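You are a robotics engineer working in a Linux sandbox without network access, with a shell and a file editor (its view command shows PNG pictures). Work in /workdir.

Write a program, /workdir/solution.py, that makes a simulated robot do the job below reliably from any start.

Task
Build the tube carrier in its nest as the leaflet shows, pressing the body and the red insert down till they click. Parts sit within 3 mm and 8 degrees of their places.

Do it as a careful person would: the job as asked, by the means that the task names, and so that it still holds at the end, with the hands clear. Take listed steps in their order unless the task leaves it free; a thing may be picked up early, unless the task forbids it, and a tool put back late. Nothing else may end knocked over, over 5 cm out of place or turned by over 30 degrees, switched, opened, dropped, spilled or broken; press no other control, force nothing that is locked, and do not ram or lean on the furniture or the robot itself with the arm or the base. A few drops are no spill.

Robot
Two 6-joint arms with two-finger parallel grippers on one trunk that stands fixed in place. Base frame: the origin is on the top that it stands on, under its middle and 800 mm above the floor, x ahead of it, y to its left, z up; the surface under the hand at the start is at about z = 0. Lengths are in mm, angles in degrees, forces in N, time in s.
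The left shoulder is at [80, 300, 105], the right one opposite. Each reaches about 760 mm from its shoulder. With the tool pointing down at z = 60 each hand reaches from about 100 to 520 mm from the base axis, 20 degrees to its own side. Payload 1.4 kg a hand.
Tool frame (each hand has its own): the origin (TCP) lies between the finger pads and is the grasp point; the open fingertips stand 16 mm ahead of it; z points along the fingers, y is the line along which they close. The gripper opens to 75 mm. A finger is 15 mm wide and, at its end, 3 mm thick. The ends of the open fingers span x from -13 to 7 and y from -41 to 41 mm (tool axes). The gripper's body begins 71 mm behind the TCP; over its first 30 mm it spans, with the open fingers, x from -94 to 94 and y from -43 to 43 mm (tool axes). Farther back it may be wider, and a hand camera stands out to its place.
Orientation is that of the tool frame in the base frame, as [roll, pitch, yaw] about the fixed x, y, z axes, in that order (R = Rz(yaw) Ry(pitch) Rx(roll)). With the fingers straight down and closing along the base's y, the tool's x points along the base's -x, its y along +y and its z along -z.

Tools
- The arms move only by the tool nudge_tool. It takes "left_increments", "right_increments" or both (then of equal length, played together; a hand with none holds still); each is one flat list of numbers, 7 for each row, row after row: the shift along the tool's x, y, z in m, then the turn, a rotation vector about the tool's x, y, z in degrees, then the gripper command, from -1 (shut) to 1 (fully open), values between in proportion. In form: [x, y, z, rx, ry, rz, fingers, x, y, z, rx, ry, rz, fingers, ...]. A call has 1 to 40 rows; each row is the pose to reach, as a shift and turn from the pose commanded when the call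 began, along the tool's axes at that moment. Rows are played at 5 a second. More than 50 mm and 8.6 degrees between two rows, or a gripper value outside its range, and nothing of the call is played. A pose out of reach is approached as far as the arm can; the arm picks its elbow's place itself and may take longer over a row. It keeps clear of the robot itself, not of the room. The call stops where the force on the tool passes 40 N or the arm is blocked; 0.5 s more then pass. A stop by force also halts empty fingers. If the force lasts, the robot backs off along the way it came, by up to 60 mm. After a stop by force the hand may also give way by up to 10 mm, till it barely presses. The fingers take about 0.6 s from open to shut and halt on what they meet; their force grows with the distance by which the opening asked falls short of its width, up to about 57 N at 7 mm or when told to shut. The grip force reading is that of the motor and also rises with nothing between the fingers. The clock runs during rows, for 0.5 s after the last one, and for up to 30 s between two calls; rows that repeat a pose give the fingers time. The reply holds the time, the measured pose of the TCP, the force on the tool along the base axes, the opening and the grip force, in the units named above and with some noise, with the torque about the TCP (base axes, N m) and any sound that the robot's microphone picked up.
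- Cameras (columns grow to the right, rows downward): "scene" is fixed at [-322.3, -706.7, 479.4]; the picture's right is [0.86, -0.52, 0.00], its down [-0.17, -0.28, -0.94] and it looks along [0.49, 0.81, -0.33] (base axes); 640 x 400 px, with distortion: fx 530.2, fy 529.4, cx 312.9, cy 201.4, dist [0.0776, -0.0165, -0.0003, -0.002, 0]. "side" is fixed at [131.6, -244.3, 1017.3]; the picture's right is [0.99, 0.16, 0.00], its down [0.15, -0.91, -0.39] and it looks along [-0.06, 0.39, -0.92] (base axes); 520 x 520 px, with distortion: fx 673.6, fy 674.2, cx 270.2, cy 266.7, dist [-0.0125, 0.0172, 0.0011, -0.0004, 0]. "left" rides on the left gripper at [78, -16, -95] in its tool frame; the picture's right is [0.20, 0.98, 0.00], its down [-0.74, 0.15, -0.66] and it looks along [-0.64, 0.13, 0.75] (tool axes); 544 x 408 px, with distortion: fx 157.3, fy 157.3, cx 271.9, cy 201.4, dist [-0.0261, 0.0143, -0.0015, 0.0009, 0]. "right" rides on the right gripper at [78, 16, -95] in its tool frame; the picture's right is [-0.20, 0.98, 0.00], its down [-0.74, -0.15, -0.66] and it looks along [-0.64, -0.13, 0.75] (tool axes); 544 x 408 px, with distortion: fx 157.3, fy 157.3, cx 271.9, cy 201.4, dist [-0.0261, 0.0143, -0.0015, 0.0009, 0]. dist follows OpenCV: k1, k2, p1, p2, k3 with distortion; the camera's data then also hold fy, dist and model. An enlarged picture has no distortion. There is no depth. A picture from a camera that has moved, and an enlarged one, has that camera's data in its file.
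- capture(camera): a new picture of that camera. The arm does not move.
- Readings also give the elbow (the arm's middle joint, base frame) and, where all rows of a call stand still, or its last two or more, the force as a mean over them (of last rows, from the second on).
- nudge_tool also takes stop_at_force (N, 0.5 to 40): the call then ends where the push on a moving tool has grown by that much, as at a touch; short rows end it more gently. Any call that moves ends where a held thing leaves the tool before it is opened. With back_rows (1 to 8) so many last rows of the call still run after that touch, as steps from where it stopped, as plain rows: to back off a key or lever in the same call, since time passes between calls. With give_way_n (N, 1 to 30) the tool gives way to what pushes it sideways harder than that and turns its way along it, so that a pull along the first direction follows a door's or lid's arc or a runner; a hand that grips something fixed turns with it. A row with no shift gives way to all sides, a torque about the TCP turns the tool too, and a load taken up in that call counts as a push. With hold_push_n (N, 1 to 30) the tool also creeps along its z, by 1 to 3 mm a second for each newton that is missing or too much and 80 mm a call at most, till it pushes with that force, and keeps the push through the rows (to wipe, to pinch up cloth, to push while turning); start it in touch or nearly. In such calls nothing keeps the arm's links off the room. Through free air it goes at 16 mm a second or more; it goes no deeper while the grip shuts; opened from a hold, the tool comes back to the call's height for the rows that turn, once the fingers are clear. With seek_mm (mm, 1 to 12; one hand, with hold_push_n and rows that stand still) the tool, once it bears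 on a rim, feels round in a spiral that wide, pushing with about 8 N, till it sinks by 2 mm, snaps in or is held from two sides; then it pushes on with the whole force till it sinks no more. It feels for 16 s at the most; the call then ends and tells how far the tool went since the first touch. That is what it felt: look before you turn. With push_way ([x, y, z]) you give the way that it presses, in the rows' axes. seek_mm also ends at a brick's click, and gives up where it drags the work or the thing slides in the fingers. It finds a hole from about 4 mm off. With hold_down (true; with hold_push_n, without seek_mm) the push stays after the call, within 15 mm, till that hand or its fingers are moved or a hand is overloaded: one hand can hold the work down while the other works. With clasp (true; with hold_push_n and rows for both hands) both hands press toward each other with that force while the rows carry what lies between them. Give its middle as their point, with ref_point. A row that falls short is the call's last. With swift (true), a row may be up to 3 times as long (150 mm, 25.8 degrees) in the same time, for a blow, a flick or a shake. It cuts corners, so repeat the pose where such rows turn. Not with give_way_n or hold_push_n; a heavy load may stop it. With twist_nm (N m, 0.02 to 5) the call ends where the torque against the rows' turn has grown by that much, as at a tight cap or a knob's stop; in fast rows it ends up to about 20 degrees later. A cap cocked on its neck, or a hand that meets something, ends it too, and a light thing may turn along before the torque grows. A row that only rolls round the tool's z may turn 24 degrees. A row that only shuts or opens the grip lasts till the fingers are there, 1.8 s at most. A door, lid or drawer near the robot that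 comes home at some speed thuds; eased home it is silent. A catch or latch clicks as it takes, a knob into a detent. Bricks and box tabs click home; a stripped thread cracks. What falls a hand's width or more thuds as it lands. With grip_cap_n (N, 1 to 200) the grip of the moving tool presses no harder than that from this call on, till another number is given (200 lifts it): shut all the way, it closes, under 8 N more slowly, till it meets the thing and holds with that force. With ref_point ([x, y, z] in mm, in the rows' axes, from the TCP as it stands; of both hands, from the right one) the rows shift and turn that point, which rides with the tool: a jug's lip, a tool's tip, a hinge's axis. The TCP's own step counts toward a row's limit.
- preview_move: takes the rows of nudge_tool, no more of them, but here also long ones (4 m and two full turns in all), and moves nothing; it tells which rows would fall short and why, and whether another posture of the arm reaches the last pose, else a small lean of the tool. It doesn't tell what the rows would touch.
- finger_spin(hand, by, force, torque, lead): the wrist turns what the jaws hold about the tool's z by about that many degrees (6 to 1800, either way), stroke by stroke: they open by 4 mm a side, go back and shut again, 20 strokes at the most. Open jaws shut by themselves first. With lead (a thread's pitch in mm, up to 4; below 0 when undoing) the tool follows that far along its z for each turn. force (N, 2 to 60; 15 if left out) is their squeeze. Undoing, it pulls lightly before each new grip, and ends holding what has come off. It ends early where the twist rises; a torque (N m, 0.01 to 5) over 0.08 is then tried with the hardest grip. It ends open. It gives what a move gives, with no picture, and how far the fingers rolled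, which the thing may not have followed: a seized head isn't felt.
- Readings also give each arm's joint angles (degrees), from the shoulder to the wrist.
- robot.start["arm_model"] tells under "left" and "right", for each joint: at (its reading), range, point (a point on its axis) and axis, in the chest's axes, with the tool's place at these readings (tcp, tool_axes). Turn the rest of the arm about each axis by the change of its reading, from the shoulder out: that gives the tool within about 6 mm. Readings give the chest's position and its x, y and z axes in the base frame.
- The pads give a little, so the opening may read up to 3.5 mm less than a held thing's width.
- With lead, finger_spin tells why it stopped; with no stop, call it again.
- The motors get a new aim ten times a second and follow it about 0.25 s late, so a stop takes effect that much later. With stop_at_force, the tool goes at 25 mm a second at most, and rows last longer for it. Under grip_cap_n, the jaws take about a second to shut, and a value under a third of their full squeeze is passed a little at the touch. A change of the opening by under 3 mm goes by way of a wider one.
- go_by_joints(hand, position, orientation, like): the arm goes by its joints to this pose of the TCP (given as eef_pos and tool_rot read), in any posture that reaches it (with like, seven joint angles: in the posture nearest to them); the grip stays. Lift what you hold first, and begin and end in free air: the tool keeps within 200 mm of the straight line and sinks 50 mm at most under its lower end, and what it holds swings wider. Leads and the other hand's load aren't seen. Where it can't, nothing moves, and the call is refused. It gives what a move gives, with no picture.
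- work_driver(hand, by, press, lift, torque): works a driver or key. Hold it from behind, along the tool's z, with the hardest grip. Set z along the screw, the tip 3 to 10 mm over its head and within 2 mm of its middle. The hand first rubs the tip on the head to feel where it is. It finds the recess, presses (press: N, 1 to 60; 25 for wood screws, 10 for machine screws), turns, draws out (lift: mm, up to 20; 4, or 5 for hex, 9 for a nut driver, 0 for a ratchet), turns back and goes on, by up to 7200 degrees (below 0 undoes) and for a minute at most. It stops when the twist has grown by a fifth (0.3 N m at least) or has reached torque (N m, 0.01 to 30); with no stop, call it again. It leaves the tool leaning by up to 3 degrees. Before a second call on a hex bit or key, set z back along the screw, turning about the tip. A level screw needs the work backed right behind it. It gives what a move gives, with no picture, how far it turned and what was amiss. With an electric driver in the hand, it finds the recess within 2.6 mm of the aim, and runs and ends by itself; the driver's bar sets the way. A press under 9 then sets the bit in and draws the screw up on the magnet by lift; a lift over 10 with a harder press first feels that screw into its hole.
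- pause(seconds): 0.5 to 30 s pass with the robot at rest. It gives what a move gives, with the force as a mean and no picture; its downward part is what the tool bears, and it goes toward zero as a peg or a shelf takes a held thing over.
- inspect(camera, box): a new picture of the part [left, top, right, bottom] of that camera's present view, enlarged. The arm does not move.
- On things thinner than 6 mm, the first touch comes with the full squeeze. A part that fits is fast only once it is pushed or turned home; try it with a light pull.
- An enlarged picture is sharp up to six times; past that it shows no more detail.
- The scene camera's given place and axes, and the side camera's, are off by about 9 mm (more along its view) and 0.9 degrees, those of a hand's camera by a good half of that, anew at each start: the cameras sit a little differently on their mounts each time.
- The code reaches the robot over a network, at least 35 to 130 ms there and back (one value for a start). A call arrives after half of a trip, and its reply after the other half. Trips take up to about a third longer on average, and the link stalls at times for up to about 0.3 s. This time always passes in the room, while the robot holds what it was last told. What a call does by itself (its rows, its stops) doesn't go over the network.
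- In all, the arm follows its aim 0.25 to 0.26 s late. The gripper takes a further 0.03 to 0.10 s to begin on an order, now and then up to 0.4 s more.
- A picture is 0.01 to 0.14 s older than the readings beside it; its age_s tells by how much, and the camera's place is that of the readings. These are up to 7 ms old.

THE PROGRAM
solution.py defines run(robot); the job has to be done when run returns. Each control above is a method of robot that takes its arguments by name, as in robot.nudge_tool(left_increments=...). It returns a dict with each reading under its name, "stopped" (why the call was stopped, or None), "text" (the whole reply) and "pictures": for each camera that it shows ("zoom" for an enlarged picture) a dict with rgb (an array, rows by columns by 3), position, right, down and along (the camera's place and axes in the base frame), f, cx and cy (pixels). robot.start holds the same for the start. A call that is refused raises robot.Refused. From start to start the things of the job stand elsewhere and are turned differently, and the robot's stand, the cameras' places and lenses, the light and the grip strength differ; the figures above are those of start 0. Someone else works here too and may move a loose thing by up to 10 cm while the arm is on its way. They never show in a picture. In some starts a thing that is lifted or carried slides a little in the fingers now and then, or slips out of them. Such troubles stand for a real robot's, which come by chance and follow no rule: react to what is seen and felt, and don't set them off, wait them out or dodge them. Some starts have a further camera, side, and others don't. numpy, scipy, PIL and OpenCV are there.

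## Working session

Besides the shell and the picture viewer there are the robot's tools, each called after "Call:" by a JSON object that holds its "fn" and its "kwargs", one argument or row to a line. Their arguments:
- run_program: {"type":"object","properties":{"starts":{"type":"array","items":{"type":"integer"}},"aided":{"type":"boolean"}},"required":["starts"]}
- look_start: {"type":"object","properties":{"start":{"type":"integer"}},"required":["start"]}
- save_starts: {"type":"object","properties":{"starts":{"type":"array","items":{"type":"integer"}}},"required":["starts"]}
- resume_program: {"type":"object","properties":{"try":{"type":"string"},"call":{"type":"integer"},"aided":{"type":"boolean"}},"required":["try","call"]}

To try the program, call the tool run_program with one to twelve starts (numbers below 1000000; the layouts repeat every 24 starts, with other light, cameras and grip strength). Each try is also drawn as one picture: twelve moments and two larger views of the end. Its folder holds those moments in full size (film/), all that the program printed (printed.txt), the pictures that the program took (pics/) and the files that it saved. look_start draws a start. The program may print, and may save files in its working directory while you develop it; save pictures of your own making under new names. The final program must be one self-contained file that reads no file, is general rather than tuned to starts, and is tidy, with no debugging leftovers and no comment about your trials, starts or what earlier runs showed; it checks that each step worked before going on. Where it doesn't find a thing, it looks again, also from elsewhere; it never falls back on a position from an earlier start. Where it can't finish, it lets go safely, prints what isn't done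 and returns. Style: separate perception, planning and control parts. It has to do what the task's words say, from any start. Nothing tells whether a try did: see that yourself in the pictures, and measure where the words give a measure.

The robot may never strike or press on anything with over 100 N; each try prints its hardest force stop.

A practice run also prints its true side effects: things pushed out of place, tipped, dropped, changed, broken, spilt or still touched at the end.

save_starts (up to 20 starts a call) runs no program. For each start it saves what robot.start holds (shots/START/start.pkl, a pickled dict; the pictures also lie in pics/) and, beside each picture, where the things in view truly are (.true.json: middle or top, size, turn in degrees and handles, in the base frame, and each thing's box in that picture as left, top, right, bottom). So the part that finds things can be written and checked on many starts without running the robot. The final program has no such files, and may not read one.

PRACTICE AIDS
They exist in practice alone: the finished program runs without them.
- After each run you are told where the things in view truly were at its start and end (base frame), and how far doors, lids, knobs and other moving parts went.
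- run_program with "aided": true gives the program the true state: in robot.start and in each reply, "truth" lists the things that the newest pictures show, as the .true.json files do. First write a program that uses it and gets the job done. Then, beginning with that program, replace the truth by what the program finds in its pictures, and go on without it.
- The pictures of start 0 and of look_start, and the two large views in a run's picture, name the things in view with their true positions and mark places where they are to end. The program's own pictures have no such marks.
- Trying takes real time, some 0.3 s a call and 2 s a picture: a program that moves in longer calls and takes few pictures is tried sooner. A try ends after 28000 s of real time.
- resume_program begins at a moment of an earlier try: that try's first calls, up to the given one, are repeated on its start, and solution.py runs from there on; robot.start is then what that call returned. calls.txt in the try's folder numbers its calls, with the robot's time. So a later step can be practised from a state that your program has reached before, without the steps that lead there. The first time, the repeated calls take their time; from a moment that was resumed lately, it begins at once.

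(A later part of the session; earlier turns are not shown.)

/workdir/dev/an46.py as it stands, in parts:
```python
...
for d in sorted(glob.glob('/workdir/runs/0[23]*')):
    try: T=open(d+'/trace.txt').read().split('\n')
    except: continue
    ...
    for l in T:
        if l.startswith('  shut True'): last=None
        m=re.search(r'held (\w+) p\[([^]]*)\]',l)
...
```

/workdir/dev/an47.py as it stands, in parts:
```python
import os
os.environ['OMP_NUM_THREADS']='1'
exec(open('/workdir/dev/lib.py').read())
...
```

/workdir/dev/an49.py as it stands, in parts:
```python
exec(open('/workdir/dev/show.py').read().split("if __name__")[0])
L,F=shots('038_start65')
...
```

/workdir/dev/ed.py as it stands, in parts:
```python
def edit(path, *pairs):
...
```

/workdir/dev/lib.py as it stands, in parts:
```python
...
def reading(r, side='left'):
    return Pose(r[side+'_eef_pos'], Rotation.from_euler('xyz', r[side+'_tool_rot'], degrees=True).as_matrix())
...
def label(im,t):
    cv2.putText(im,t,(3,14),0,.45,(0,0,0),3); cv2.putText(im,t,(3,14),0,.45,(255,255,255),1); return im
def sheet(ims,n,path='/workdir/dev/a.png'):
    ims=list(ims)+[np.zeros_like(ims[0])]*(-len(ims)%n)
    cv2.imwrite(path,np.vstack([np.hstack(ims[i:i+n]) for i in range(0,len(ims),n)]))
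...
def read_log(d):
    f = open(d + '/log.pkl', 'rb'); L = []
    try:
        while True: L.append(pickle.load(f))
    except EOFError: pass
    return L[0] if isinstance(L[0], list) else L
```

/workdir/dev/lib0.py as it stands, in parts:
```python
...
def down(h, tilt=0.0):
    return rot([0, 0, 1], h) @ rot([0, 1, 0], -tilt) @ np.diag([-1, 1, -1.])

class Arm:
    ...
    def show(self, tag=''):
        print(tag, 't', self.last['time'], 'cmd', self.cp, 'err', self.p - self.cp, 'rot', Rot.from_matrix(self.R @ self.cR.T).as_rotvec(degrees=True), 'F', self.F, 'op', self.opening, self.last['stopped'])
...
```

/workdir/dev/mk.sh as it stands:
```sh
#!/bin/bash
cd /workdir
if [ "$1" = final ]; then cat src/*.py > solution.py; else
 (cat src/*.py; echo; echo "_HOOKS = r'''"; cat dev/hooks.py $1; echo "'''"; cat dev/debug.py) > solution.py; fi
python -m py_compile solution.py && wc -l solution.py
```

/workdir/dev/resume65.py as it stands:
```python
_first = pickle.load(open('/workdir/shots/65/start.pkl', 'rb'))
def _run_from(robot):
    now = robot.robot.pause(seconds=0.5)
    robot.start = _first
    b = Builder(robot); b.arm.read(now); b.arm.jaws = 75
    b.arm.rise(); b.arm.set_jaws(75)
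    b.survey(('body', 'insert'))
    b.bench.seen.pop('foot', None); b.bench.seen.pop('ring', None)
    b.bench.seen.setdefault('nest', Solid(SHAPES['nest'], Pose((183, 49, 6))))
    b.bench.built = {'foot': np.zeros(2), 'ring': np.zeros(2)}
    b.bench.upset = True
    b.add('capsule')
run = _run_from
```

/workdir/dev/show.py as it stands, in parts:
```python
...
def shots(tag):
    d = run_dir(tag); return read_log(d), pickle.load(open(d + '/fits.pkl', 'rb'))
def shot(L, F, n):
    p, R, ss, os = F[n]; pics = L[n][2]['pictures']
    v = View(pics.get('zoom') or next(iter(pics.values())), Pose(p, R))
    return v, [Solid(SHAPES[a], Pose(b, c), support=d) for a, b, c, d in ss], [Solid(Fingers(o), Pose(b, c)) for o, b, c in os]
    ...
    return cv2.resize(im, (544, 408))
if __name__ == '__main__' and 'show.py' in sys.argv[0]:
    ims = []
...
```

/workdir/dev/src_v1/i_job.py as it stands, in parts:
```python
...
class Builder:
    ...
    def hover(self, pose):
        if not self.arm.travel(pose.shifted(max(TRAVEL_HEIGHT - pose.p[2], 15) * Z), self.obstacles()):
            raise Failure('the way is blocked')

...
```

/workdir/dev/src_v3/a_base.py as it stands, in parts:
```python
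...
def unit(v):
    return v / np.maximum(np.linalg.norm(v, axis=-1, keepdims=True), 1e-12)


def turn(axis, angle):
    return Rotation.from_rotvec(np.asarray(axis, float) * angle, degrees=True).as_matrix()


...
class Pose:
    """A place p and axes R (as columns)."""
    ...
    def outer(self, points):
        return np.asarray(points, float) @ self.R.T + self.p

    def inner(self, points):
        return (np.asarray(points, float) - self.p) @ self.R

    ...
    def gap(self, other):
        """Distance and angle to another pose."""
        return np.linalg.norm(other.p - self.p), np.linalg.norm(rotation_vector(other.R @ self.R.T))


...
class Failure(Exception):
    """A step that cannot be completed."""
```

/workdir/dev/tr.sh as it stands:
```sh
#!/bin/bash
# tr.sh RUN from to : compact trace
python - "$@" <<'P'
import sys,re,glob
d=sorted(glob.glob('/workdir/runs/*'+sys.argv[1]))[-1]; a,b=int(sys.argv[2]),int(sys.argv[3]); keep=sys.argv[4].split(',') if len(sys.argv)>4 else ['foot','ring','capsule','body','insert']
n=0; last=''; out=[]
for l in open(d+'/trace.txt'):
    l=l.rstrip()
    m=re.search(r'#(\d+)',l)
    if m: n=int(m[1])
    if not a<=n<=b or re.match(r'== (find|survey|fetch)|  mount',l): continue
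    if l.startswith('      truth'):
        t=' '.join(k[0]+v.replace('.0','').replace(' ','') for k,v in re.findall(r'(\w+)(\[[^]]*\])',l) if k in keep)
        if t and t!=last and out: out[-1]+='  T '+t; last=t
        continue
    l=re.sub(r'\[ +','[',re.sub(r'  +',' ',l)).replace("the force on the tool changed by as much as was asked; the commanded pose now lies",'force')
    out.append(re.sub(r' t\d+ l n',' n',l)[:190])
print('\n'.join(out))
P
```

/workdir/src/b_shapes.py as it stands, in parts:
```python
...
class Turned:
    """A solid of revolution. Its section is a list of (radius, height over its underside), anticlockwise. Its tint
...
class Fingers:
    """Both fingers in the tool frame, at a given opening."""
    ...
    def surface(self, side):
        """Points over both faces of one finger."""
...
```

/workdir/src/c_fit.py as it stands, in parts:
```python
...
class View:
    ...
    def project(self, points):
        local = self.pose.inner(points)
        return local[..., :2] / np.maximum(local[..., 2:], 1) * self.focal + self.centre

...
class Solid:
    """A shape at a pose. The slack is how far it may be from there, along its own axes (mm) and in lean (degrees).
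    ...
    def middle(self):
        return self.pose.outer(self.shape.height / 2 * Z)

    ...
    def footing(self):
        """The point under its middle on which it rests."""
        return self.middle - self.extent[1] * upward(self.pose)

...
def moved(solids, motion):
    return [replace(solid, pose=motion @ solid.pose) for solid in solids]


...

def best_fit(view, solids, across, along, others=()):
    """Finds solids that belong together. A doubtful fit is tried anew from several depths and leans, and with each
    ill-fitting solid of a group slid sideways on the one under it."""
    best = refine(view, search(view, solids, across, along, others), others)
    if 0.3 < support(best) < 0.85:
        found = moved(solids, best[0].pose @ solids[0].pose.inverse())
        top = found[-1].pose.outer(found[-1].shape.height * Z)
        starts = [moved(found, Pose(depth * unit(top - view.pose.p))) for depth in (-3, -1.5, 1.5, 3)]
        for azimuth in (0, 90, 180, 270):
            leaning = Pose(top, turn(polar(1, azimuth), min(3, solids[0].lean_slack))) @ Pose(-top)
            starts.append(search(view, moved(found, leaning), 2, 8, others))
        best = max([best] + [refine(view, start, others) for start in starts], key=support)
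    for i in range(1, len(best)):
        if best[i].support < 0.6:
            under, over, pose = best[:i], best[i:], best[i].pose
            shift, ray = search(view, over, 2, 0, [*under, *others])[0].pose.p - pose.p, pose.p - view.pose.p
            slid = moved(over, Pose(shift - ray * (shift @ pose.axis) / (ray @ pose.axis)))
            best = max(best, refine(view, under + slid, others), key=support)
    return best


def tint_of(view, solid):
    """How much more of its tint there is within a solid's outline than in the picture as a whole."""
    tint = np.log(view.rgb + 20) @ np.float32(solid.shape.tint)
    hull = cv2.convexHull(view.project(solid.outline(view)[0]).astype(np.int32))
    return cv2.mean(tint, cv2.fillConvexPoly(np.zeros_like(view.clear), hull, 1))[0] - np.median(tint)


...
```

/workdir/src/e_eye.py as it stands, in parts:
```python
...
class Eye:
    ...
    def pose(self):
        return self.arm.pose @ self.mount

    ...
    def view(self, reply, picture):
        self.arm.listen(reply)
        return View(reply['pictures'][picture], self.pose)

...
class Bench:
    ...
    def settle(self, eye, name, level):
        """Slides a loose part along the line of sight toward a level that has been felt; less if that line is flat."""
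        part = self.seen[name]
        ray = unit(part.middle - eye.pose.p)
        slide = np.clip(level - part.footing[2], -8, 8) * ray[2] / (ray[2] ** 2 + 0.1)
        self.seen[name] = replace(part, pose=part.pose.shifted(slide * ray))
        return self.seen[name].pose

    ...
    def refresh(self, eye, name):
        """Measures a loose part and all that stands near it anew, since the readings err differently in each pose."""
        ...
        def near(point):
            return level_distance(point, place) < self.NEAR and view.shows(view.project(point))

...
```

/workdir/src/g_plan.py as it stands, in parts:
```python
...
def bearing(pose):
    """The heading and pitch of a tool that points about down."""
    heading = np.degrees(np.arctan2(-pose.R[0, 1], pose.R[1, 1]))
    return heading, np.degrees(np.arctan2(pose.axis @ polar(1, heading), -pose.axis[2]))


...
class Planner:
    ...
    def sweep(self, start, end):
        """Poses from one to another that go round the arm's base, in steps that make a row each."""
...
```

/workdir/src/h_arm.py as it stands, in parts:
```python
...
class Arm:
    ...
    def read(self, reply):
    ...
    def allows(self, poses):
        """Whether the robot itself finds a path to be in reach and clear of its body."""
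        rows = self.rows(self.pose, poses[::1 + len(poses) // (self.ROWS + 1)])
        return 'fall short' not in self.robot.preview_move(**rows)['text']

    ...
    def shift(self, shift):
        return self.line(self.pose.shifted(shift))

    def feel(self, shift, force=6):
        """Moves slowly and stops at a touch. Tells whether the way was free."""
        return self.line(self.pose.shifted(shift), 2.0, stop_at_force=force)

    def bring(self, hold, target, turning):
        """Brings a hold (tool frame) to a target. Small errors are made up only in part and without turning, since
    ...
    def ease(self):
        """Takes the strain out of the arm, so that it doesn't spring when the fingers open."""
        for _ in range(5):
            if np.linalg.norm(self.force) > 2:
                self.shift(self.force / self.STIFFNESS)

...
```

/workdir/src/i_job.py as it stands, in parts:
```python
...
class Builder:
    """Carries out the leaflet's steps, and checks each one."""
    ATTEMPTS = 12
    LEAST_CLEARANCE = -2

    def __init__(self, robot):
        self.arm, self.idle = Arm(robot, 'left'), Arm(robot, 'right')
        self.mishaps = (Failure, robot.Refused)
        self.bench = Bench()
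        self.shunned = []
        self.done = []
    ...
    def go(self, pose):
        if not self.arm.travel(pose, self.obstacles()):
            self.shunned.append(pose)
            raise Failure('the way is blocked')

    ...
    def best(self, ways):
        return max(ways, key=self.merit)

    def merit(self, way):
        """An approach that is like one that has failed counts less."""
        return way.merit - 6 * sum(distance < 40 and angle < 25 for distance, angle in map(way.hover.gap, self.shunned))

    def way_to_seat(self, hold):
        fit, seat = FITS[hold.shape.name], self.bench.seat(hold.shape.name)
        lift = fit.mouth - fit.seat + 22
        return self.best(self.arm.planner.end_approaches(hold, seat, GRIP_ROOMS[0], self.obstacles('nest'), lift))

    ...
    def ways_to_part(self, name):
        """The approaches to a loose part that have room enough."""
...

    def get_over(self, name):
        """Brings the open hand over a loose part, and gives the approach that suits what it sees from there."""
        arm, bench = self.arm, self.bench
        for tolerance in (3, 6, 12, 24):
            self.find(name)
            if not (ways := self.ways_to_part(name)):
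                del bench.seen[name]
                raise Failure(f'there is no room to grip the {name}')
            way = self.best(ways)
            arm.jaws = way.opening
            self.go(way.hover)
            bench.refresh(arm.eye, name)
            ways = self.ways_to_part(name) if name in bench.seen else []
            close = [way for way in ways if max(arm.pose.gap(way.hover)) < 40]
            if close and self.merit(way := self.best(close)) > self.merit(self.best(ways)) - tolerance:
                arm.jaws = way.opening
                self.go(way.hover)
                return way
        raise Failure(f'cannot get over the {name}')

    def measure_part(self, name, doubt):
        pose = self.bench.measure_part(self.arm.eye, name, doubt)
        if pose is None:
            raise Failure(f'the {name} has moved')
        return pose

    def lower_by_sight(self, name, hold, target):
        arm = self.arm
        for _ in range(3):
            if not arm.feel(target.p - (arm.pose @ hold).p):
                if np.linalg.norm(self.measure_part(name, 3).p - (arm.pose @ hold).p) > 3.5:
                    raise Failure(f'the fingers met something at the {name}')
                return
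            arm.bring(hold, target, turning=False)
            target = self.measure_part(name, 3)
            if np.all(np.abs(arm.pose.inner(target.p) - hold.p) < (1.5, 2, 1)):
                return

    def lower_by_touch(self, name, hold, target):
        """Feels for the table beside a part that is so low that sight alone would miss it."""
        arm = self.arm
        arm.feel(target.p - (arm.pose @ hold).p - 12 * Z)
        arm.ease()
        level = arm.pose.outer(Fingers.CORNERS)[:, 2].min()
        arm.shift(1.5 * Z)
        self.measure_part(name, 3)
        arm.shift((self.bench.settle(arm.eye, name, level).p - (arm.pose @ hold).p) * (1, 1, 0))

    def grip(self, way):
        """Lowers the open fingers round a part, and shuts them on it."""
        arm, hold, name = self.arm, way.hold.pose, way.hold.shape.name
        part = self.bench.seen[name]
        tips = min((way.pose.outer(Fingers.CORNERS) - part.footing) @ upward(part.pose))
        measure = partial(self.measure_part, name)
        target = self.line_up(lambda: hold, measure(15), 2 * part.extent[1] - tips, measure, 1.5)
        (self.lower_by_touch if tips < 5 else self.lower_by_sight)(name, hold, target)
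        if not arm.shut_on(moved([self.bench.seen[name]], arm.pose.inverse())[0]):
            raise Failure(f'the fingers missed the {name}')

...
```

```bash
cd /workdir && rm -rf dev/src_v4 && cp -r src dev/src_v4 && python - <<'E'
exec(open('dev/ed.py').read())
edit('src/c_fit.py',("""        starts = [moved(found, Pose(depth * unit(top - view.pose.p))) for depth in (-3, -1.5, 1.5, 3)]
""","""        deeper = 40 / solids[0].shape.radius * unit(top - view.pose.p)
        starts = [moved(found, Pose(steps * deeper)) for steps in (-2, -1, 1, 2)]
"""))
edit('src/e_eye.py',("np.clip(level - part.footing[2], -8, 8)","np.clip(level - part.footing[2], -14, 14)"))
edit('src/h_arm.py',("poses[::1 + len(poses) // (self.ROWS + 1)])","poses[::-1 - len(poses) // (self.ROWS + 1)][::-1])"))
edit('src/i_job.py',
("ATTEMPTS = 12","ATTEMPTS = 15"),
("""    def way_to_seat(self, hold):
""","""    def best_allowed(self, ways):
        \"\"\"The best way down that the robot itself finds clear of its body; failing that the best, marked down.\"\"\"
        arm, ranked = self.arm, sorted(ways, key=self.merit, reverse=True)
        allowed = (way for way in ranked[:25] if arm.allows([*arm.planner.sweep(arm.pose, way.hover), way.pose]))
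        return next(allowed, replace(ranked[0], merit=ranked[0].merit - 20))

    def way_to_seat(self, hold):
"""),
(("            way = self.best(ways)\n            arm.jaws = way.opening","        raise Failure(f'cannot get over the {name}')"),
"""            way = self.best_allowed(ways)
            self.hover(way)
            bench.refresh(arm.eye, name)
            ways = self.ways_to_part(name) if name in bench.seen else []
            close = [way for way in ways if max(arm.pose.gap(way.hover)) < 40]
            if not close:
                self.shunned.append(way.hover)
            elif self.merit(way := self.best_allowed(close)) > self.merit(self.best_allowed(ways)) - tolerance:
                self.hover(way)
                return way
"""),
("""    def get_over(self, name):
""","""    def hover(self, way):
        self.arm.jaws = way.opening
        self.go(way.hover)

    def get_over(self, name):
"""),
(("    def lower_by_sight(","    def grip(self, way):"),
'''    def lower_by_sight(self, name, hold, target):
        """Lowers a hold onto its part. Tells whether it got there without meeting anything."""
        arm = self.arm
        for _ in range(3):
            if not arm.feel(target.p - (arm.pose @ hold).p):
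                return np.linalg.norm(self.measure_part(name, 3).p - (arm.pose @ hold).p) < 3.5
            arm.bring(hold, target, turning=False)
            target = self.measure_part(name, 3)
            if np.all(np.abs(arm.pose.inner(target.p) - hold.p) < (1.5, 2, 1)):
                break
        return True

    def lower_by_touch(self, name, hold, lift):
        """Feels for the table beside a low part, corrects by it what sight says, and ends so far over it."""
        arm = self.arm
        arm.feel(self.bench.seen[name].pose.p - (arm.pose @ hold).p - 12 * Z)
        arm.ease()
        level = arm.pose.outer(Fingers.CORNERS)[:, 2].min()
        arm.shift(lift * Z)
        self.measure_part(name, 3)
        arm.shift((self.bench.settle(arm.eye, name, level).p - (arm.pose @ hold).p) * (1, 1, 0))

'''),
("""        (self.lower_by_touch if tips < 5 else self.lower_by_sight)(name, hold, target)
""","""        if tips < 5:
            self.lower_by_touch(name, hold, 1.5)
        elif not self.lower_by_sight(name, hold, target):
            if tips > 7:
                raise Failure(f'the fingers met something at the {name}')
            arm.ease()
            self.lower_by_touch(name, hold, 5)
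"""))
E
cat dev/ed.py; sed -n '/def hover/,/def pick/p' src/i_job.py
```

```text
def edit(path, *pairs):
    s = open(path).read()
    for a, b in pairs:
        if isinstance(a, tuple):
            i = s.index(a[0]); j = s.index(a[1], i) if a[1] else len(s); s = s[:i] + b + s[j:]
        else:
            assert s.count(a) == 1, (path, a, s.count(a)); s = s.replace(a, b)
    open(path, 'w').write(s)
    def hover(self, way):
        self.arm.jaws = way.opening
        self.go(way.hover)

    def get_over(self, name):
        """Brings the open hand over a loose part, and gives the approach that suits what it sees from there."""
        arm, bench = self.arm, self.bench
        for tolerance in (3, 6, 12, 24):
            self.find(name)
            if not (ways := self.ways_to_part(name)):
                del bench.seen[name]
                raise Failure(f'there is no room to grip the {name}')
            way = self.best_allowed(ways)
            self.hover(way)
            bench.refresh(arm.eye, name)
            ways = self.ways_to_part(name) if name in bench.seen else []
            close = [way for way in ways if max(arm.pose.gap(way.hover)) < 40]
            if not close:
                self.shunned.append(way.hover)
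            elif self.merit(way := self.best_allowed(close)) > self.merit(self.best_allowed(ways)) - tolerance:
                self.hover(way)
                return way
        raise Failure(f'cannot get over the {name}')

    def measure_part(self, name, doubt):
        pose = self.bench.measure_part(self.arm.eye, name, doubt)
        if pose is None:
            raise Failure(f'the {name} has moved')
        return pose

    def lower_by_sight(self, name, hold, target):
        """Lowers a hold onto its part. Tells whether it got there without meeting anything."""
        arm = self.arm
        for _ in range(3):
            if not arm.feel(target.p - (arm.pose @ hold).p):
                return np.linalg.norm(self.measure_part(name, 3).p - (arm.pose @ hold).p) < 3.5
            arm.bring(hold, target, turning=False)
            target = self.measure_part(name, 3)
            if np.all(np.abs(arm.pose.inner(target.p) - hold.p) < (1.5, 2, 1)):
                break
        return True

    def lower_by_touch(self, name, hold, lift):
        """Feels for the table beside a low part, corrects by it what sight says, and ends so far over it."""
        arm = self.arm
        arm.feel(self.bench.seen[name].pose.p - (arm.pose @ hold).p - 12 * Z)
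        arm.ease()
        level = arm.pose.outer(Fingers.CORNERS)[:, 2].min()
        arm.shift(lift * Z)
        self.measure_part(name, 3)
        arm.shift((self.bench.settle(arm.eye, name, level).p - (arm.pose @ hold).p) * (1, 1, 0))

    def grip(self, way):
        """Lowers the open fingers round a part, and shuts them on it."""
        arm, hold, name = self.arm, way.hold.pose, way.hold.shape.name
        part = self.bench.seen[name]
        tips = min((way.pose.outer(Fingers.CORNERS) - part.footing) @ upward(part.pose))
        measure = partial(self.measure_part, name)
        target = self.line_up(lambda: hold, measure(15), 2 * part.extent[1] - tips, measure, 1.5)
        if tips < 5:
            self.lower_by_touch(name, hold, 1.5)
        elif not self.lower_by_sight(name, hold, target):
            if tips > 7:
                raise Failure(f'the fingers met something at the {name}')
            arm.ease()
            self.lower_by_touch(name, hold, 5)
        if not arm.shut_on(moved([self.bench.seen[name]], arm.pose.inverse())[0]):
            raise Failure(f'the fingers missed the {name}')

    def pick(self, name):
```

```bash
cd /workdir && cat > dev/an50.py <<'E'
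import os,re
os.environ['OMP_NUM_THREADS']='1'
exec(open('/workdir/dev/show.py').read().split("if __name__")[0])
new=best_fit
src=open('/workdir/dev/src_v4/c_fit.py').read(); exec(src[src.index('def best_fit'):src.index('def tint_of')]); old=best_fit
E={}
for d in sorted(glob.glob('/workdir/runs/034_*'))[int(sys.argv[1])::2]:
    L,F=shots(d.split('/')[-1]); seq=[]
    for l in open(d+'/trace.txt'):
        if l.startswith('== grip'): seq=[]
        m=re.match(r'  #(\d+) look (\w+) p.*in tool',l)
        if m: seq.append(int(m[1]))
        if l.startswith('  shut True') and len(seq)>2:
            ref=shot(L,F,seq[-1])[1][0]; est={}
            for f in (old,new):
                prev=shot(L,F,seq[0])[1][0]
                for n,doubt in zip(seq,(15,8,5,3,3,3,3,3,3,3,3,3)):
                    v,_,os_=shot(L,F,n)
                    prev=f(v,[replace(prev,slack=(5,5,5),lean_slack=.15*prev.shape.radius)],doubt,max(doubt,6),os_)[0]
                    E.setdefault((ref.shape.name,f is new,min(seq.index(n),2)),[]).append((prev.middle[2]-ref.middle[2],prev.support))
            seq=[]
for k in sorted(E,key=lambda k:(k[0],k[2],k[1])):
    a=np.array(E[k]); print(k,len(a),'mean %.1f sd %.1f max %.1f sup %.3f'%(a[:,0].mean(),a[:,0].std(),abs(a[:,0]).max(),a[:,1].mean()))
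E
(python dev/an50.py 0 > dev/o1.txt & python dev/an50.py 1 > dev/o2.txt; wait); paste dev/o1.txt dev/o2.txt | sed -E "s/\t\([^)]*\)/ |/"
```

```text
('body', False, 0) 6 mean 1.0 sd 0.2 max 1.5 sup 0.865 | 6 mean 0.9 sd 0.4 max 1.3 sup 0.874
('body', True, 0) 6 mean 1.0 sd 0.2 max 1.5 sup 0.865 | 6 mean 0.9 sd 0.4 max 1.3 sup 0.876
('body', False, 1) 6 mean 0.6 sd 0.2 max 0.9 sup 0.825 | 6 mean 0.4 sd 0.2 max 0.7 sup 0.827
('body', True, 1) 6 mean 0.6 sd 0.2 max 0.9 sup 0.826 | 6 mean 0.4 sd 0.2 max 0.7 sup 0.827
('body', False, 2) 18 mean 0.2 sd 0.2 max 0.7 sup 0.789 | 18 mean 0.2 sd 0.2 max 0.6 sup 0.791
('body', True, 2) 18 mean 0.2 sd 0.2 max 0.7 sup 0.789 | 18 mean 0.2 sd 0.2 max 0.6 sup 0.789
('capsule', False, 0) 6 mean -0.2 sd 1.3 max 2.5 sup 0.775 | 8 mean -0.3 sd 1.7 max 3.4 sup 0.767
('capsule', True, 0) 6 mean -2.5 sd 1.9 max 5.9 sup 0.778 | 8 mean -0.9 sd 2.2 max 3.6 sup 0.775
('capsule', False, 1) 6 mean -0.0 sd 0.7 max 1.1 sup 0.714 | 8 mean 0.2 sd 0.8 max 1.8 sup 0.731
('capsule', True, 1) 6 mean 0.3 sd 1.0 max 2.3 sup 0.714 | 8 mean 0.4 sd 0.7 max 1.8 sup 0.731
('capsule', False, 2) 23 mean -0.0 sd 0.4 max 1.1 sup 0.698 | 29 mean -0.5 sd 0.7 max 1.9 sup 0.668
('capsule', True, 2) 23 mean -0.0 sd 0.3 max 0.8 sup 0.695 | 29 mean -0.5 sd 0.8 max 1.8 sup 0.671
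('foot', False, 0) 6 mean 0.9 sd 0.2 max 1.1 sup 0.903 | 6 mean 1.1 sd 0.4 max 1.6 sup 0.905
('foot', True, 0) 6 mean 0.9 sd 0.2 max 1.1 sup 0.903 | 6 mean 1.1 sd 0.4 max 1.6 sup 0.905
('foot', False, 1) 6 mean 0.4 sd 0.2 max 0.6 sup 0.862 | 6 mean 0.2 sd 0.3 max 0.7 sup 0.862
('foot', True, 1) 6 mean 0.4 sd 0.2 max 0.6 sup 0.862 | 6 mean 0.2 sd 0.3 max 0.7 sup 0.862
('foot', False, 2) 18 mean 0.1 sd 0.1 max 0.3 sup 0.807 | 18 mean 0.1 sd 0.2 max 0.4 sup 0.800
('foot', True, 2) 18 mean 0.1 sd 0.1 max 0.3 sup 0.807 | 18 mean 0.1 sd 0.2 max 0.4 sup 0.800
('insert', False, 0) 12 mean 1.3 sd 0.3 max 1.7 sup 0.832 | 7 mean 1.2 sd 0.3 max 1.6 sup 0.820
('insert', True, 0) 12 mean 1.3 sd 0.3 max 1.7 sup 0.833 | 7 mean 1.2 sd 0.3 max 1.6 sup 0.820
('insert', False, 1) 12 mean 0.5 sd 0.3 max 1.1 sup 0.797 | 7 mean 0.6 sd 0.3 max 1.0 sup 0.775
('insert', True, 1) 12 mean 0.5 sd 0.3 max 1.1 sup 0.796 | 7 mean 0.6 sd 0.3 max 1.0 sup 0.775
('insert', False, 2) 36 mean 0.1 sd 0.2 max 0.6 sup 0.753 | 23 mean 0.1 sd 0.2 max 0.6 sup 0.726
('insert', True, 2) 36 mean 0.1 sd 0.2 max 0.6 sup 0.753 | 23 mean 0.1 sd 0.2 max 0.5 sup 0.726
('ring', False, 0) 8 mean 1.0 sd 0.3 max 1.4 sup 0.824 | 6 mean 0.8 sd 0.5 max 1.3 sup 0.801
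('ring', True, 0) 8 mean 1.0 sd 0.3 max 1.4 sup 0.824 | 6 mean 0.9 sd 0.4 max 1.3 sup 0.802
('ring', False, 1) 8 mean 0.4 sd 0.2 max 0.7 sup 0.790 | 6 mean 0.4 sd 0.2 max 0.7 sup 0.789
('ring', True, 1) 8 mean 0.4 sd 0.2 max 0.7 sup 0.791 | 6 mean 0.5 sd 0.2 max 0.7 sup 0.790
('ring', False, 2) 24 mean 0.2 sd 0.2 max 0.6 sup 0.801 | 18 mean 0.1 sd 0.2 max 0.7 sup 0.819
('ring', True, 2) 24 mean 0.2 sd 0.2 max 0.6 sup 0.802 | 18 mean 0.1 sd 0.2 max 0.7 sup 0.819
```

```bash
cd /workdir && dev/mk.sh dev/resume65.py && python dev/names.py solution.py | head -3
```

```text
1813 solution.py
undefined: set()
unused: ['_keep', '_trace', '_sol']
```

Call:
{"fn": "resume_program", "kwargs": {
  "try": "036_start65",
  "call": 170,
  "aided": true
}}

```text
start 65: the program ran to its end; ended at 729 s after 621 calls; force stops 0; side effects: none; picture: runs/039_start65/film.png
truly, at the start (base frame, mm): ribbed carrier foot middle [110.0, 99.0, 9.0], turned 20.0 degrees; brass ballast ring middle [134.0, -100.0, 6.0], turned 119.0 degrees; blue chip capsule middle [109.0, -18.0, 6.0], turned 16.0 degrees; numbered carrier body middle [148.0, 197.0, 15.0], turned -115.0 degrees; red funnel insert middle [256.0, 95.0, 14.0], turned -148.0 degrees; red plug middle [377.0, -327.0, 7.0], turned -90.0 degrees; red plug middle [377.0, -263.0, 7.0], turned -90.0 degrees; blue plug middle [377.0, -393.0, 7.0], turned -90.0 degrees; green plug middle [377.0, -197.0, 7.0], turned -90.0 degrees; carrier leaflet middle [447.0, 228.0, 133.0], turned -88.0 degrees; red lead middle [250.0, -295.0, 3.0]; green plug middle [377.0, -133.0, 7.0], turned -90.0 degrees; green lead middle [250.0, -165.0, 3.0]
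truly, at the end (base frame, mm): ribbed carrier foot middle [183.0, 51.0, 15.0], turned 23.0 degrees; brass ballast ring middle [183.0, 51.0, 21.0], turned 83.0 degrees; blue chip capsule middle [184.0, 51.0, 21.0], turned -172.0 degrees; numbered carrier body middle [148.0, 197.0, 15.0], turned -115.0 degrees; red funnel insert middle [256.0, 95.0, 14.0], turned -148.0 degrees; red plug middle [377.0, -327.0, 7.0], turned -90.0 degrees; red plug middle [377.0, -263.0, 7.0], turned -90.0 degrees; blue plug middle [377.0, -393.0, 7.0], turned -90.0 degrees; green plug middle [377.0, -197.0, 7.0], turned -90.0 degrees; red lead middle [250.0, -295.0, 3.0]; green plug middle [377.0, -133.0, 7.0], turned -90.0 degrees; green lead middle [250.0, -165.0, 3.0]; carrier leaflet middle [447.0, 228.0, 133.0], turned -88.0 degrees
by as much
#467 row 1 (row 1: the arm would meet the robot's body; short by 4.0 mm and
#469 row 1 (row 1: the arm would meet the robot's body; short by 19.0 mm an
#471 stopped in row 14 (left hand): the held thing left the tool; the comma
#471 !! place: the capsule is not in the fingers
#507 stopped in row 12 (left hand): the force on the tool changed by as muc
#518 stopped in row 20 (left hand): the force on the tool changed by as muc
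#544 !! grip: the capsule has moved
#581 stopped in row 17 (left hand): the force on the tool changed by as muc
#618 !! place: the capsule is not in the fingers
END calls 620 pics 95 t 728 real 954 cpu 323 mem 178
```

```bash
cd /workdir && cat > dev/brief.sh <<'E'
#!/bin/bash
# brief.sh RUN : ways, failures and falls short only
grep -E "way \[|!!|short|shut|== grip|== set_down|heard|ecognise" $(ls -d /workdir/runs/*$1 | tail -1)/trace.txt | sed -E 's/  +/ /g; s/\[ /[/g' | sed -E "s/ F\[[^]]*\]//; s/\{'[^:]*: .row [0-9]+ \(row [0-9]+: the arm would meet the robot.s body;/BODY/; s/ t[0-9]+ l n[0-9]+//; s/lean\[[^]]*\]//; s/near.*-> //; s/ and 0.0 degrees.*//; s/ p\[[^]]*\]  sup/ sup/" | cut -c1-110
E
chmod +x dev/brief.sh; dev/brief.sh 039_start65; python - <<'E'
exec(open('/workdir/dev/lib.py').read())
L=read_log('/workdir/runs/039_start65')
import itertools,re
seq=[(i,'fall short' in r['text']) for i,(n,k,r) in enumerate(L) if n=='preview_move']
print(''.join(('x' if b else 'o')+('' if j+1<len(seq) and seq[j+1][0]==i+1 else '|%d '%i) for j,(i,b) in enumerate(seq)))
for i in [i for i,b in seq if b][::70]: print(i,len(L[i][1]['left_increments'])//7,L[i][2]['text'][:420])
E
```

```text
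 way [248.6 -90.1 105. 128.4 -27.2] clear 13 merit 2 open 28
 #22 recognise capsule sup 0.73 axis [-0. -1.7 9.8] mid [50.8 36.5 15.2] ev 3 OK
 way [262.6 -91. 105. 130.8 -13.7] clear 6 merit -2 open 49
== grip #26 t212
#27 !! grip: the capsule has moved
 way [258.9 -90.9 105. 128.1 -29.2] clear 7 merit -3 open 49
 #35 recognise capsule sup 0.68 axis [0.1 2. 9.8] mid [52.7 38.1 -4.1] ev 4 OK
 way [258. -90.9 105. 98.5 -12.1] clear 12 merit 8 open 28
== grip #44 t239
#49 !! grip: the capsule has moved
 way [263.3 -90.7 105. 78.6 -20.6] clear 8 merit 1 open 28
 #71 recognise capsule sup 0.79 axis [0. 0.6 10. ] mid [50.2 36.2 10.9] ev 5 OK
 way [264. -90.8 105. 78.1 -19.4] clear 6 merit -0 open 21
== grip #83 t274
#104 !! grip: the capsule has moved
 way [263. -91.9 105. 79. -24.7] clear 2 merit -7 open 21
 #122 recognise capsule sup 0.76 axis [-0.1 0.7 10. ] mid [43.9 36.1 10. ] ev 4 OK
 way [264.4 -92.2 105. 78.1 -18.8] clear 1 merit -6 open 21
 way [264.4 -92.2 105. 78.1 -18.8] clear 1 merit -6 open 21
 #198 recognise capsule sup 0.77 axis [0.3 0.4 10. ] mid [42.5 38.3 7.5] ev 4 OK
 way [262.7 -92.4 105. 78.2 -21. ] clear 2 merit -5 open 21
== grip #249 t367
 #251 d[-19.4 2.6 49.8] g21 -> p[49.9 36.5 67.8] op21.3 BODY short by 14.0 mm
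 #252 d[-5.2 2.1 15.1] g21 -> p[49.8 36.5 67.9] op21.3 BODY short by 17.0 mm
 #253 d[-5.3 2.2 15.1] g21 -> p[49.8 36.6 67.9] op21.3 BODY short by 16.0 mm
#253 !! grip: the hand does not get there
 way [257.4 -92.9 105. -40.9 23.1] clear -0 merit -7 open 49
 #270 recognise capsule sup 0.76 axis [-0.3 0.6 10. ] mid [45.3 36.5 12.1] ev 3 OK
 way [264. -92. 105. 78.3 -17.2] clear -0 merit -7 open 21
 way [264. -92. 105. 78.3 -17.2] clear -0 merit -7 open 21
 #330 recognise capsule sup 0.78 axis [0.3 0.4 10. ] mid [42.2 37.8 7.8] ev 5 OK
 way [263.2 -92.5 105. 78.2 -21.3] clear -1 merit -8 open 21
== grip #371 t442
 #373 d[-20.3 3.1 49.7] g21 -> p[49.8 37. 67.8] op21.3 BODY short by 16.0 mm
 #374 d[-5.7 1.9 16.4] g21 -> p[49.7 37.1 67.9] op21.3 BODY short by 18.0 mm
 #375 d[-5.8 1.8 16.5] g21 -> p[49.7 37.1 67.9] op21.3 BODY short by 17.0 mm
#375 !! grip: the hand does not get there
 way [258.5 -92. 105. 107.8 -30.3] clear 3 merit -7 open 21
 #406 recognise capsule sup 0.64 axis [0.5 1.8 9.8] mid [45.3 39.1 -6.5] ev 3 OK
 way [254.4 -92.3 105. -41.4 29.5] clear 7 merit 1 open 49
== grip #446 t490
 shut True op 10.6 want 11.8 upright pitch -19
 #467 d[6.5 -0.3 -18.9] g0 -> p[47.2 44.7 32.5] op10.6 BODY short by 4.0 mm
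 #469 d[34.5 -7.9 -63.3] g0 -> p[48. 44.9 32.5] op10.7 BODY short by 19.0 mm
#471 !! place: the capsule is not in the fingers
 #482 recognise capsule sup 0.79 axis [-9.9 1.6 0. ] mid [126.2 54.8 6.8] ev 6 OK
 way [253.1 -75.3 105. -113.9 -0. ] clear 18 merit 6 open 28
 #490 recognise capsule sup 0.86 axis [-9.9 1.5 -0.2] mid [122.4 50.2 12.6] ev 7 OK
 way [257. -76.2 105. 67.8 -0. ] clear 15 merit 7 open 28
== grip #494 t555
 shut True op 10.8 want 11.8 upright pitch 88
== set_down #514 t575
 way [249.9 -30.1 105. -29.9 0. ] clear 28 merit 17 open 28
 #525 recognise capsule sup 0.78 axis [-3.1 -6.3 7.1] mid [278.6 172. 11.5] ev 6 OK
 way [254.1 -31.7 105. 93.2 22. ] clear 42 merit 14 open 28
 way [254.1 -31.7 105. 93.2 22. ] clear 42 merit 14 open 28
 #531 recognise capsule sup 0.68 axis [-4. -6.5 6.5] mid [280.8 175.9 0.4] ev 4 OK
 way [253.7 -30.7 105. 85.6 22.2] clear 31 merit 14 open 28
== grip #535 t621
#544 !! grip: the capsule has moved
 #549 recognise capsule sup 0.66 axis [-3.1 -6.3 7.2] mid [277.9 166.9 13.6] ev 3 OK
 way [254.9 -31.8 105. -81.9 -0. ] clear 30 merit 14 open 28
 #554 recognise capsule sup 0.83 axis [-3.1 -6.3 7.1] mid [281.2 169.6 10.7] ev 7 OK
 way [256.3 -30.9 105. -82.5 -0.1] clear 30 merit 14 open 28
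== grip #559 t657
 shut True op 10.8 want 11.8 upright pitch 45
== set_down #577 t674
 way [269.2 -29.3 105. -59.9 0. ] clear 29 merit 16 open 28
 #588 recognise capsule sup 0.75 axis [-0.2 -0.1 10. ] mid [297.1 165.3 9.5] ev 5 OK
 way [272.6 -29.8 105. -79.8 -1.2] clear 30 merit 16 open 28
== grip #593 t704
 shut True op 10.5 want 11.8 upright pitch -3
#618 !! place: the capsule is not in the fingers
o|6 o|11 o|14 oo|19 ooo|25 oo|32 xxoxxxoo|43 xxxxxxxxxxxxxoo|68 oxxxxxxxxoo|82 xxxxxxxoo|119 xxxxxxxxxxxxxxxxxxxxxxxxxxxxxxxxxxxxxxxxxxxxxxxxxxxxxxxxxxxxxxxxxxxxxxxxo|195 xxxxxxxxxxxxxxxxxxxxxxxxxxxxxxxxxxxxxxxxxxxxxxxxxo|248 xxxxxxxxxxoo|267 xxxxxxxxxxxxxxxxxxxxxxxxxxxxxxxxxxxxxxxxxxxxxxxxxxxxxxxxo|327 xxxxxxxxxxxxxxxxxxxxxxxxxxxxxxxxxxxxxxxo|370 xxxxxxxxxxxxxxxxxxxxxxxxxo|403 xxxxxxxxxxxxoxxxxxxxxxxxxxxxxxxxxxxxxxo|445 o|470 o|475 o|478 xxoo|486 ooo|493 o|515 oo|522 oo|528 ooo|534 oo|551 ooo|558 o|578 oo|585 ooo|592 o|617 
36 7 left hand would fall short: row 7 (row 7: the arm would meet the robot's body; short by 48.0 mm and 0.0 degrees; another posture of the arm reaches the last pose)
160 7 left hand would fall short: row 7 (row 7: the arm would meet the robot's body; short by 39.0 mm and 0.0 degrees; no clear posture reaches the last pose from here)
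234 5 left hand would fall short: row 5 (row 5: the arm would meet the robot's body; short by 41.0 mm and 0.0 degrees; another posture of the arm reaches the last pose)
317 3 left hand would fall short: row 3 (row 3: the arm would meet the robot's body; short by 33.0 mm and 0.0 degrees; another posture of the arm reaches the last pose)
399 3 left hand would fall short: row 3 (row 3: the arm would meet the robot's body; short by 41.0 mm and 0.0 degrees; no clear posture reaches the last pose from here)
```

```bash
cd /workdir && python dev/show.py 039_start65 22 27 35 45 49 544 >/dev/null; dev/tr.sh 039_start65 83 105 capsule | cut -c1-150 | sed -E 's/ lean\[[^]]*\]//' | tail -14; cat > dev/an51.py <<'E'
exec(open('/workdir/dev/lib.py').read())
rows=[]
for d in ('039_start65',):
    L=read_log('/workdir/runs/'+d); pose=None
    for n,k,r in L[1:]:
        if n in('nudge_tool','pause'): pose=reading(r)
        if n=='preview_move':
            R=np.reshape(k['left_increments'],(-1,7)); last=R[-1]
            p=pose@Pose(last[:3]*1000,turn(last[3:6],1)); op=(last[6]+1)*37.5
            if p.p[2]>60 or np.hypot(*p.p[:2])>110: continue
            f=Fingers(op); P=p.outer(np.vstack([f.surface(-1),f.surface(1)]))
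            low=P[P[:,2]<50]
            rows.append(('fall short' in r['text'], np.hypot(low[:,0],low[:,1]).min(), op, *bearing(p)))
a=np.array(rows)
for lo in range(30,64,2):
    m=(a[:,1]>=lo)&(a[:,1]<lo+2)
    if m.any(): print(lo,'refused',int(a[m,0].sum()),'allowed',int((1-a[m,0]).sum()))
print(a[a[:,0]==0].round(1)); print(a[(a[:,0]==1)&(a[:,1]>51)].round(1))
E
python dev/an51.py | head -60
```

```text
 #94 n1 d[-2. 1.6 3.3] g21 -> p[57. 42.3 27.3] F[-0.8 2.4 8.7] op19.9
 #95 n1 d[-1.7 1.7 3.2] g21 -> p[56.7 42.3 26.9] F[-0.6 1.6 10.8] op19.9
 #96 look capsule p[49. 39.5 -9.1] sup 0.64 in tool [-10.2 2.4 35.5]
 #97 n1 d[-2.3 1.8 3.7] g21 -> p[57.2 42.3 26.5] F[-1.7 2.5 14.9] op20.2
 #98 n1 d[-1.9 2. 3.5] g21 -> p[56.8 41.9 26.2] F[-1.7 4.2 18.3] op20.2
 #99 n1 d[-2.1 3.5 2.9] g21 -> p[56.9 42.1 26.1] F[-1.8 4.5 19.7] op20.2
 #100 look capsule p[49.4 39.3 -10.6] sup 0.61 in tool [-10.9 3.8 35.8]
 #101 n1 d[-3.5 2.6 5.1] g21 -> p[55.5 42.7 24.3] F[-1.9 6.4 24.5] op20.1
 #102 n1 d[-4.1 2.7 2.7] g21 -> p[56.8 43.2 24.9] F[-3.2 7.9 28.1] op20.1
 #103 n1 d[-3.3 2.2 4.1] g21 -> p[55.1 45. 24.1] F[-2.5 10.7 34.8] op19.7
 #104 look capsule p[47.8 42.2 -14. ] sup 0.26 in tool [-13.1 4.8 36.3]
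#104 !! grip: the capsule has moved
== recover #104 t290
 #105 n2 d[18.2 5.9 -31.1] g21 -> p[52.6 56.8 28. ] F[1. -1.6 3.1] op20.5  T c[49,51,6]
36 refused 6 allowed 0
38 refused 25 allowed 0
40 refused 26 allowed 0
42 refused 51 allowed 0
44 refused 52 allowed 0
46 refused 62 allowed 0
48 refused 37 allowed 0
50 refused 28 allowed 0
52 refused 33 allowed 3
54 refused 1 allowed 4
56 refused 0 allowed 2
60 refused 0 allowed 1
62 refused 0 allowed 1
[[  0.   73.6  75.   38.3 -27.2]
 [  0.   56.5  27.8  39.8 -13.7]
 [  0.   56.5  27.8  39.8 -13.7]
 [  0.   62.6  61.4  37.2 -29.2]
 [  0.   55.6  48.8  16.8 -24.1]
 [  0.   55.6  48.8  16.8 -24.1]
 [  0.   60.1  40.1  38.  -20.8]
 [  0.   53.1  27.8  17.1 -29.2]
 [  0.   53.1  27.8  17.1 -29.2]
 [  0.   54.   32.4  36.3 -24.8]
 [  0.   53.   33.3  36.1 -31.1]
 [  0.   54.4  20.8  36.1 -28.6]]
[[  1.   51.1  48.8   7.6 -12.1]
 [  1.   51.1  48.8   7.6 -12.1]
 [  1.   54.2  40.1  17.9 -28.8]
 [  1.   52.1  27.8  35.8 -30. ]
 [  1.   52.1  27.8  35.8 -30. ]
 [  1.   52.1  27.8  35.8 -30. ]
 [  1.   51.8  27.8  36.  -22. ]
 [  1.   51.8  27.8  36.  -22. ]
 [  1.   51.8  27.8  36.  -22. ]
 [  1.   52.1  27.8  35.8 -30. ]
 [  1.   52.1  27.8  35.8 -30. ]
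 [  1.   52.1  27.8  35.8 -30. ]
 [  1.   52.1  27.8  35.8 -30. ]
 [  1.   52.1  27.8  35.8 -30. ]
 [  1.   52.1  27.8  35.8 -30. ]
 [  1.   51.6  20.8  36.  -30.6]
 [  1.   51.6  20.8  36.  -30.6]
 [  1.   51.6  20.8  36.  -30.6]
 [  1.   52.8  20.8  35.9 -28.6]
 [  1.   52.8  20.8  35.9 -28.6]
 [  1.   52.8  20.8  35.9 -28.6]
 [  1.   52.5  20.8  36.2 -20.6]
 [  1.   52.5  20.8  36.2 -20.6]
 [  1.   52.5  20.8  36.2 -20.6]
 [  1.   52.8  20.8  35.9 -28.6]
 [  1.   52.8  20.8  35.9 -28.6]
 [  1.   52.8  20.8  35.9 -28.6]
 [  1.   52.5  20.8  36.2 -20.6]
 [  1.   52.5  20.8  36.2 -20.6]
 [  1.   52.5  20.8  36.2 -20.6]
 [  1.   52.8  20.8  35.9 -28.6]
 [  1.   52.8  20.8  35.9 -28.6]
 [  1.   52.8  20.8  35.9 -28.6]
 [  1.   52.5  20.8  36.2 -20.6]
 [  1.   52.5  20.8  36.2 -20.6]
```

View /workdir/dev/a.png

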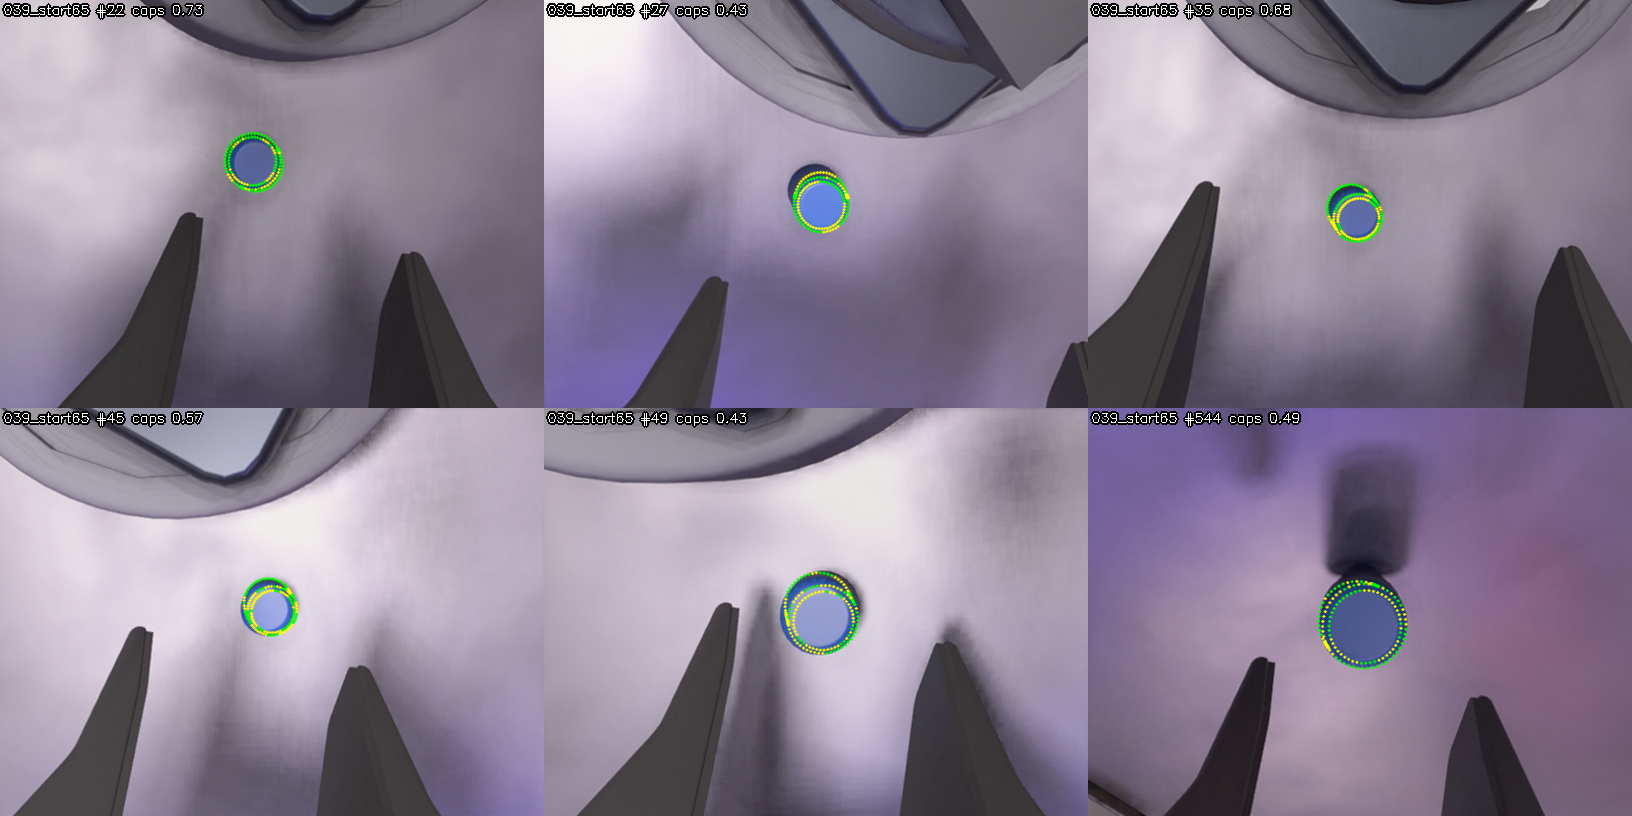

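```bash
cd /workdir
cat > dev/an52.py <<'E'
exec(open('/workdir/dev/show.py').read().split("if __name__")[0])
ims=[]
for tag,n in (('039_start65',22),('038_start65',53),('038_start65',112),('039_start65',49),('039_start65',544),('039_start65',96)):
    L,F=shots(tag); v,ss,_=shot(L,F,n); c=v.project(ss[0].middle); h=1.7*6*v.focal/np.linalg.norm(ss[0].middle-v.pose.p); k=120/h
    ims.append(label(cv2.warpAffine((255*(v.rgb[:,:,::-1]/255)**.7).astype('uint8'),np.array([[k,0,120-k*c[0]],[0,k,120-k*c[1]]]),(240,240),flags=cv2.INTER_CUBIC),str(n)))
sheet(ims,6)
import re
S=[]
for d in sorted(glob.glob('/workdir/runs/034_*')):
    L,F=shots(d.split('/')[-1]); ns=[int(m[1]) for m in re.finditer(r'#(\d+) look capsule p.*in tool',open(d+'/trace.txt').read())]
    S+=[shot(L,F,n) for n in ns[-3::2]]
L,F=shots('038_start65'); A=[shot(L,F,n) for n in (37,43,53,84,108)]
for face,ch,H in ((5.05,.9,12),(4.8,.9,12),(4.6,.9,12),(4.8,1.2,12),(4.8,.6,12),(5.3,.6,12),(5.05,.5,12),(5.05,.9,12.3),(5.05,.9,11.7)):
    sh=Turned('capsule',[(0,0),(face,0),(5.9,ch),(5.9,H-ch),(face,H),(0,H)],tint=(-.7,0,.7),reversible=True)
    f=lambda S:[best_fit(v,[Solid(sh,ss[0].pose,(5,5,5),2)],3,6,o)[0] for v,ss,o in S]
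    a=f(S); b=f(A)
    print(face,ch,H,'oblique sup %.3f dz %.1f'%(np.mean([x.support for x in a]),np.mean([x.middle[2]-s[1][0].middle[2] for x,s in zip(a,S)])),'axial',' '.join('%.2f@%.0f'%(x.support,x.footing[2]) for x in b))
E
python dev/an52.py
```

```text
5.05 0.9 12 oblique sup 0.685 dz -0.1 axial 0.80@6 0.60@3 0.75@2 0.70@1 0.71@2
4.8 0.9 12 oblique sup 0.649 dz -0.4 axial 0.77@5 0.69@5 0.78@-3 0.69@-4 0.76@4
4.6 0.9 12 oblique sup 0.622 dz -0.2 axial 0.86@3 0.92@5 0.88@5 0.94@4 0.96@2
4.8 1.2 12 oblique sup 0.624 dz 1.0 axial 0.81@3 0.69@5 0.77@-3 0.71@-4 0.75@5
4.8 0.6 12 oblique sup 0.625 dz -1.4 axial 0.78@4 0.67@4 0.74@-4 0.68@2 0.78@3
5.3 0.6 12 oblique sup 0.680 dz -1.8 axial 0.69@-2 0.55@-3 0.69@1 0.60@-2 0.66@4
5.05 0.5 12 oblique sup 0.633 dz -1.4 axial 0.78@5 0.61@2 0.69@-9 0.64@-0 0.70@6
5.05 0.9 12.3 oblique sup 0.678 dz -0.6 axial 0.80@5 0.62@2 0.74@2 0.68@0 0.74@4
5.05 0.9 11.7 oblique sup 0.682 dz 0.4 axial 0.79@6 0.56@-9 0.74@2 0.70@1 0.71@3
```

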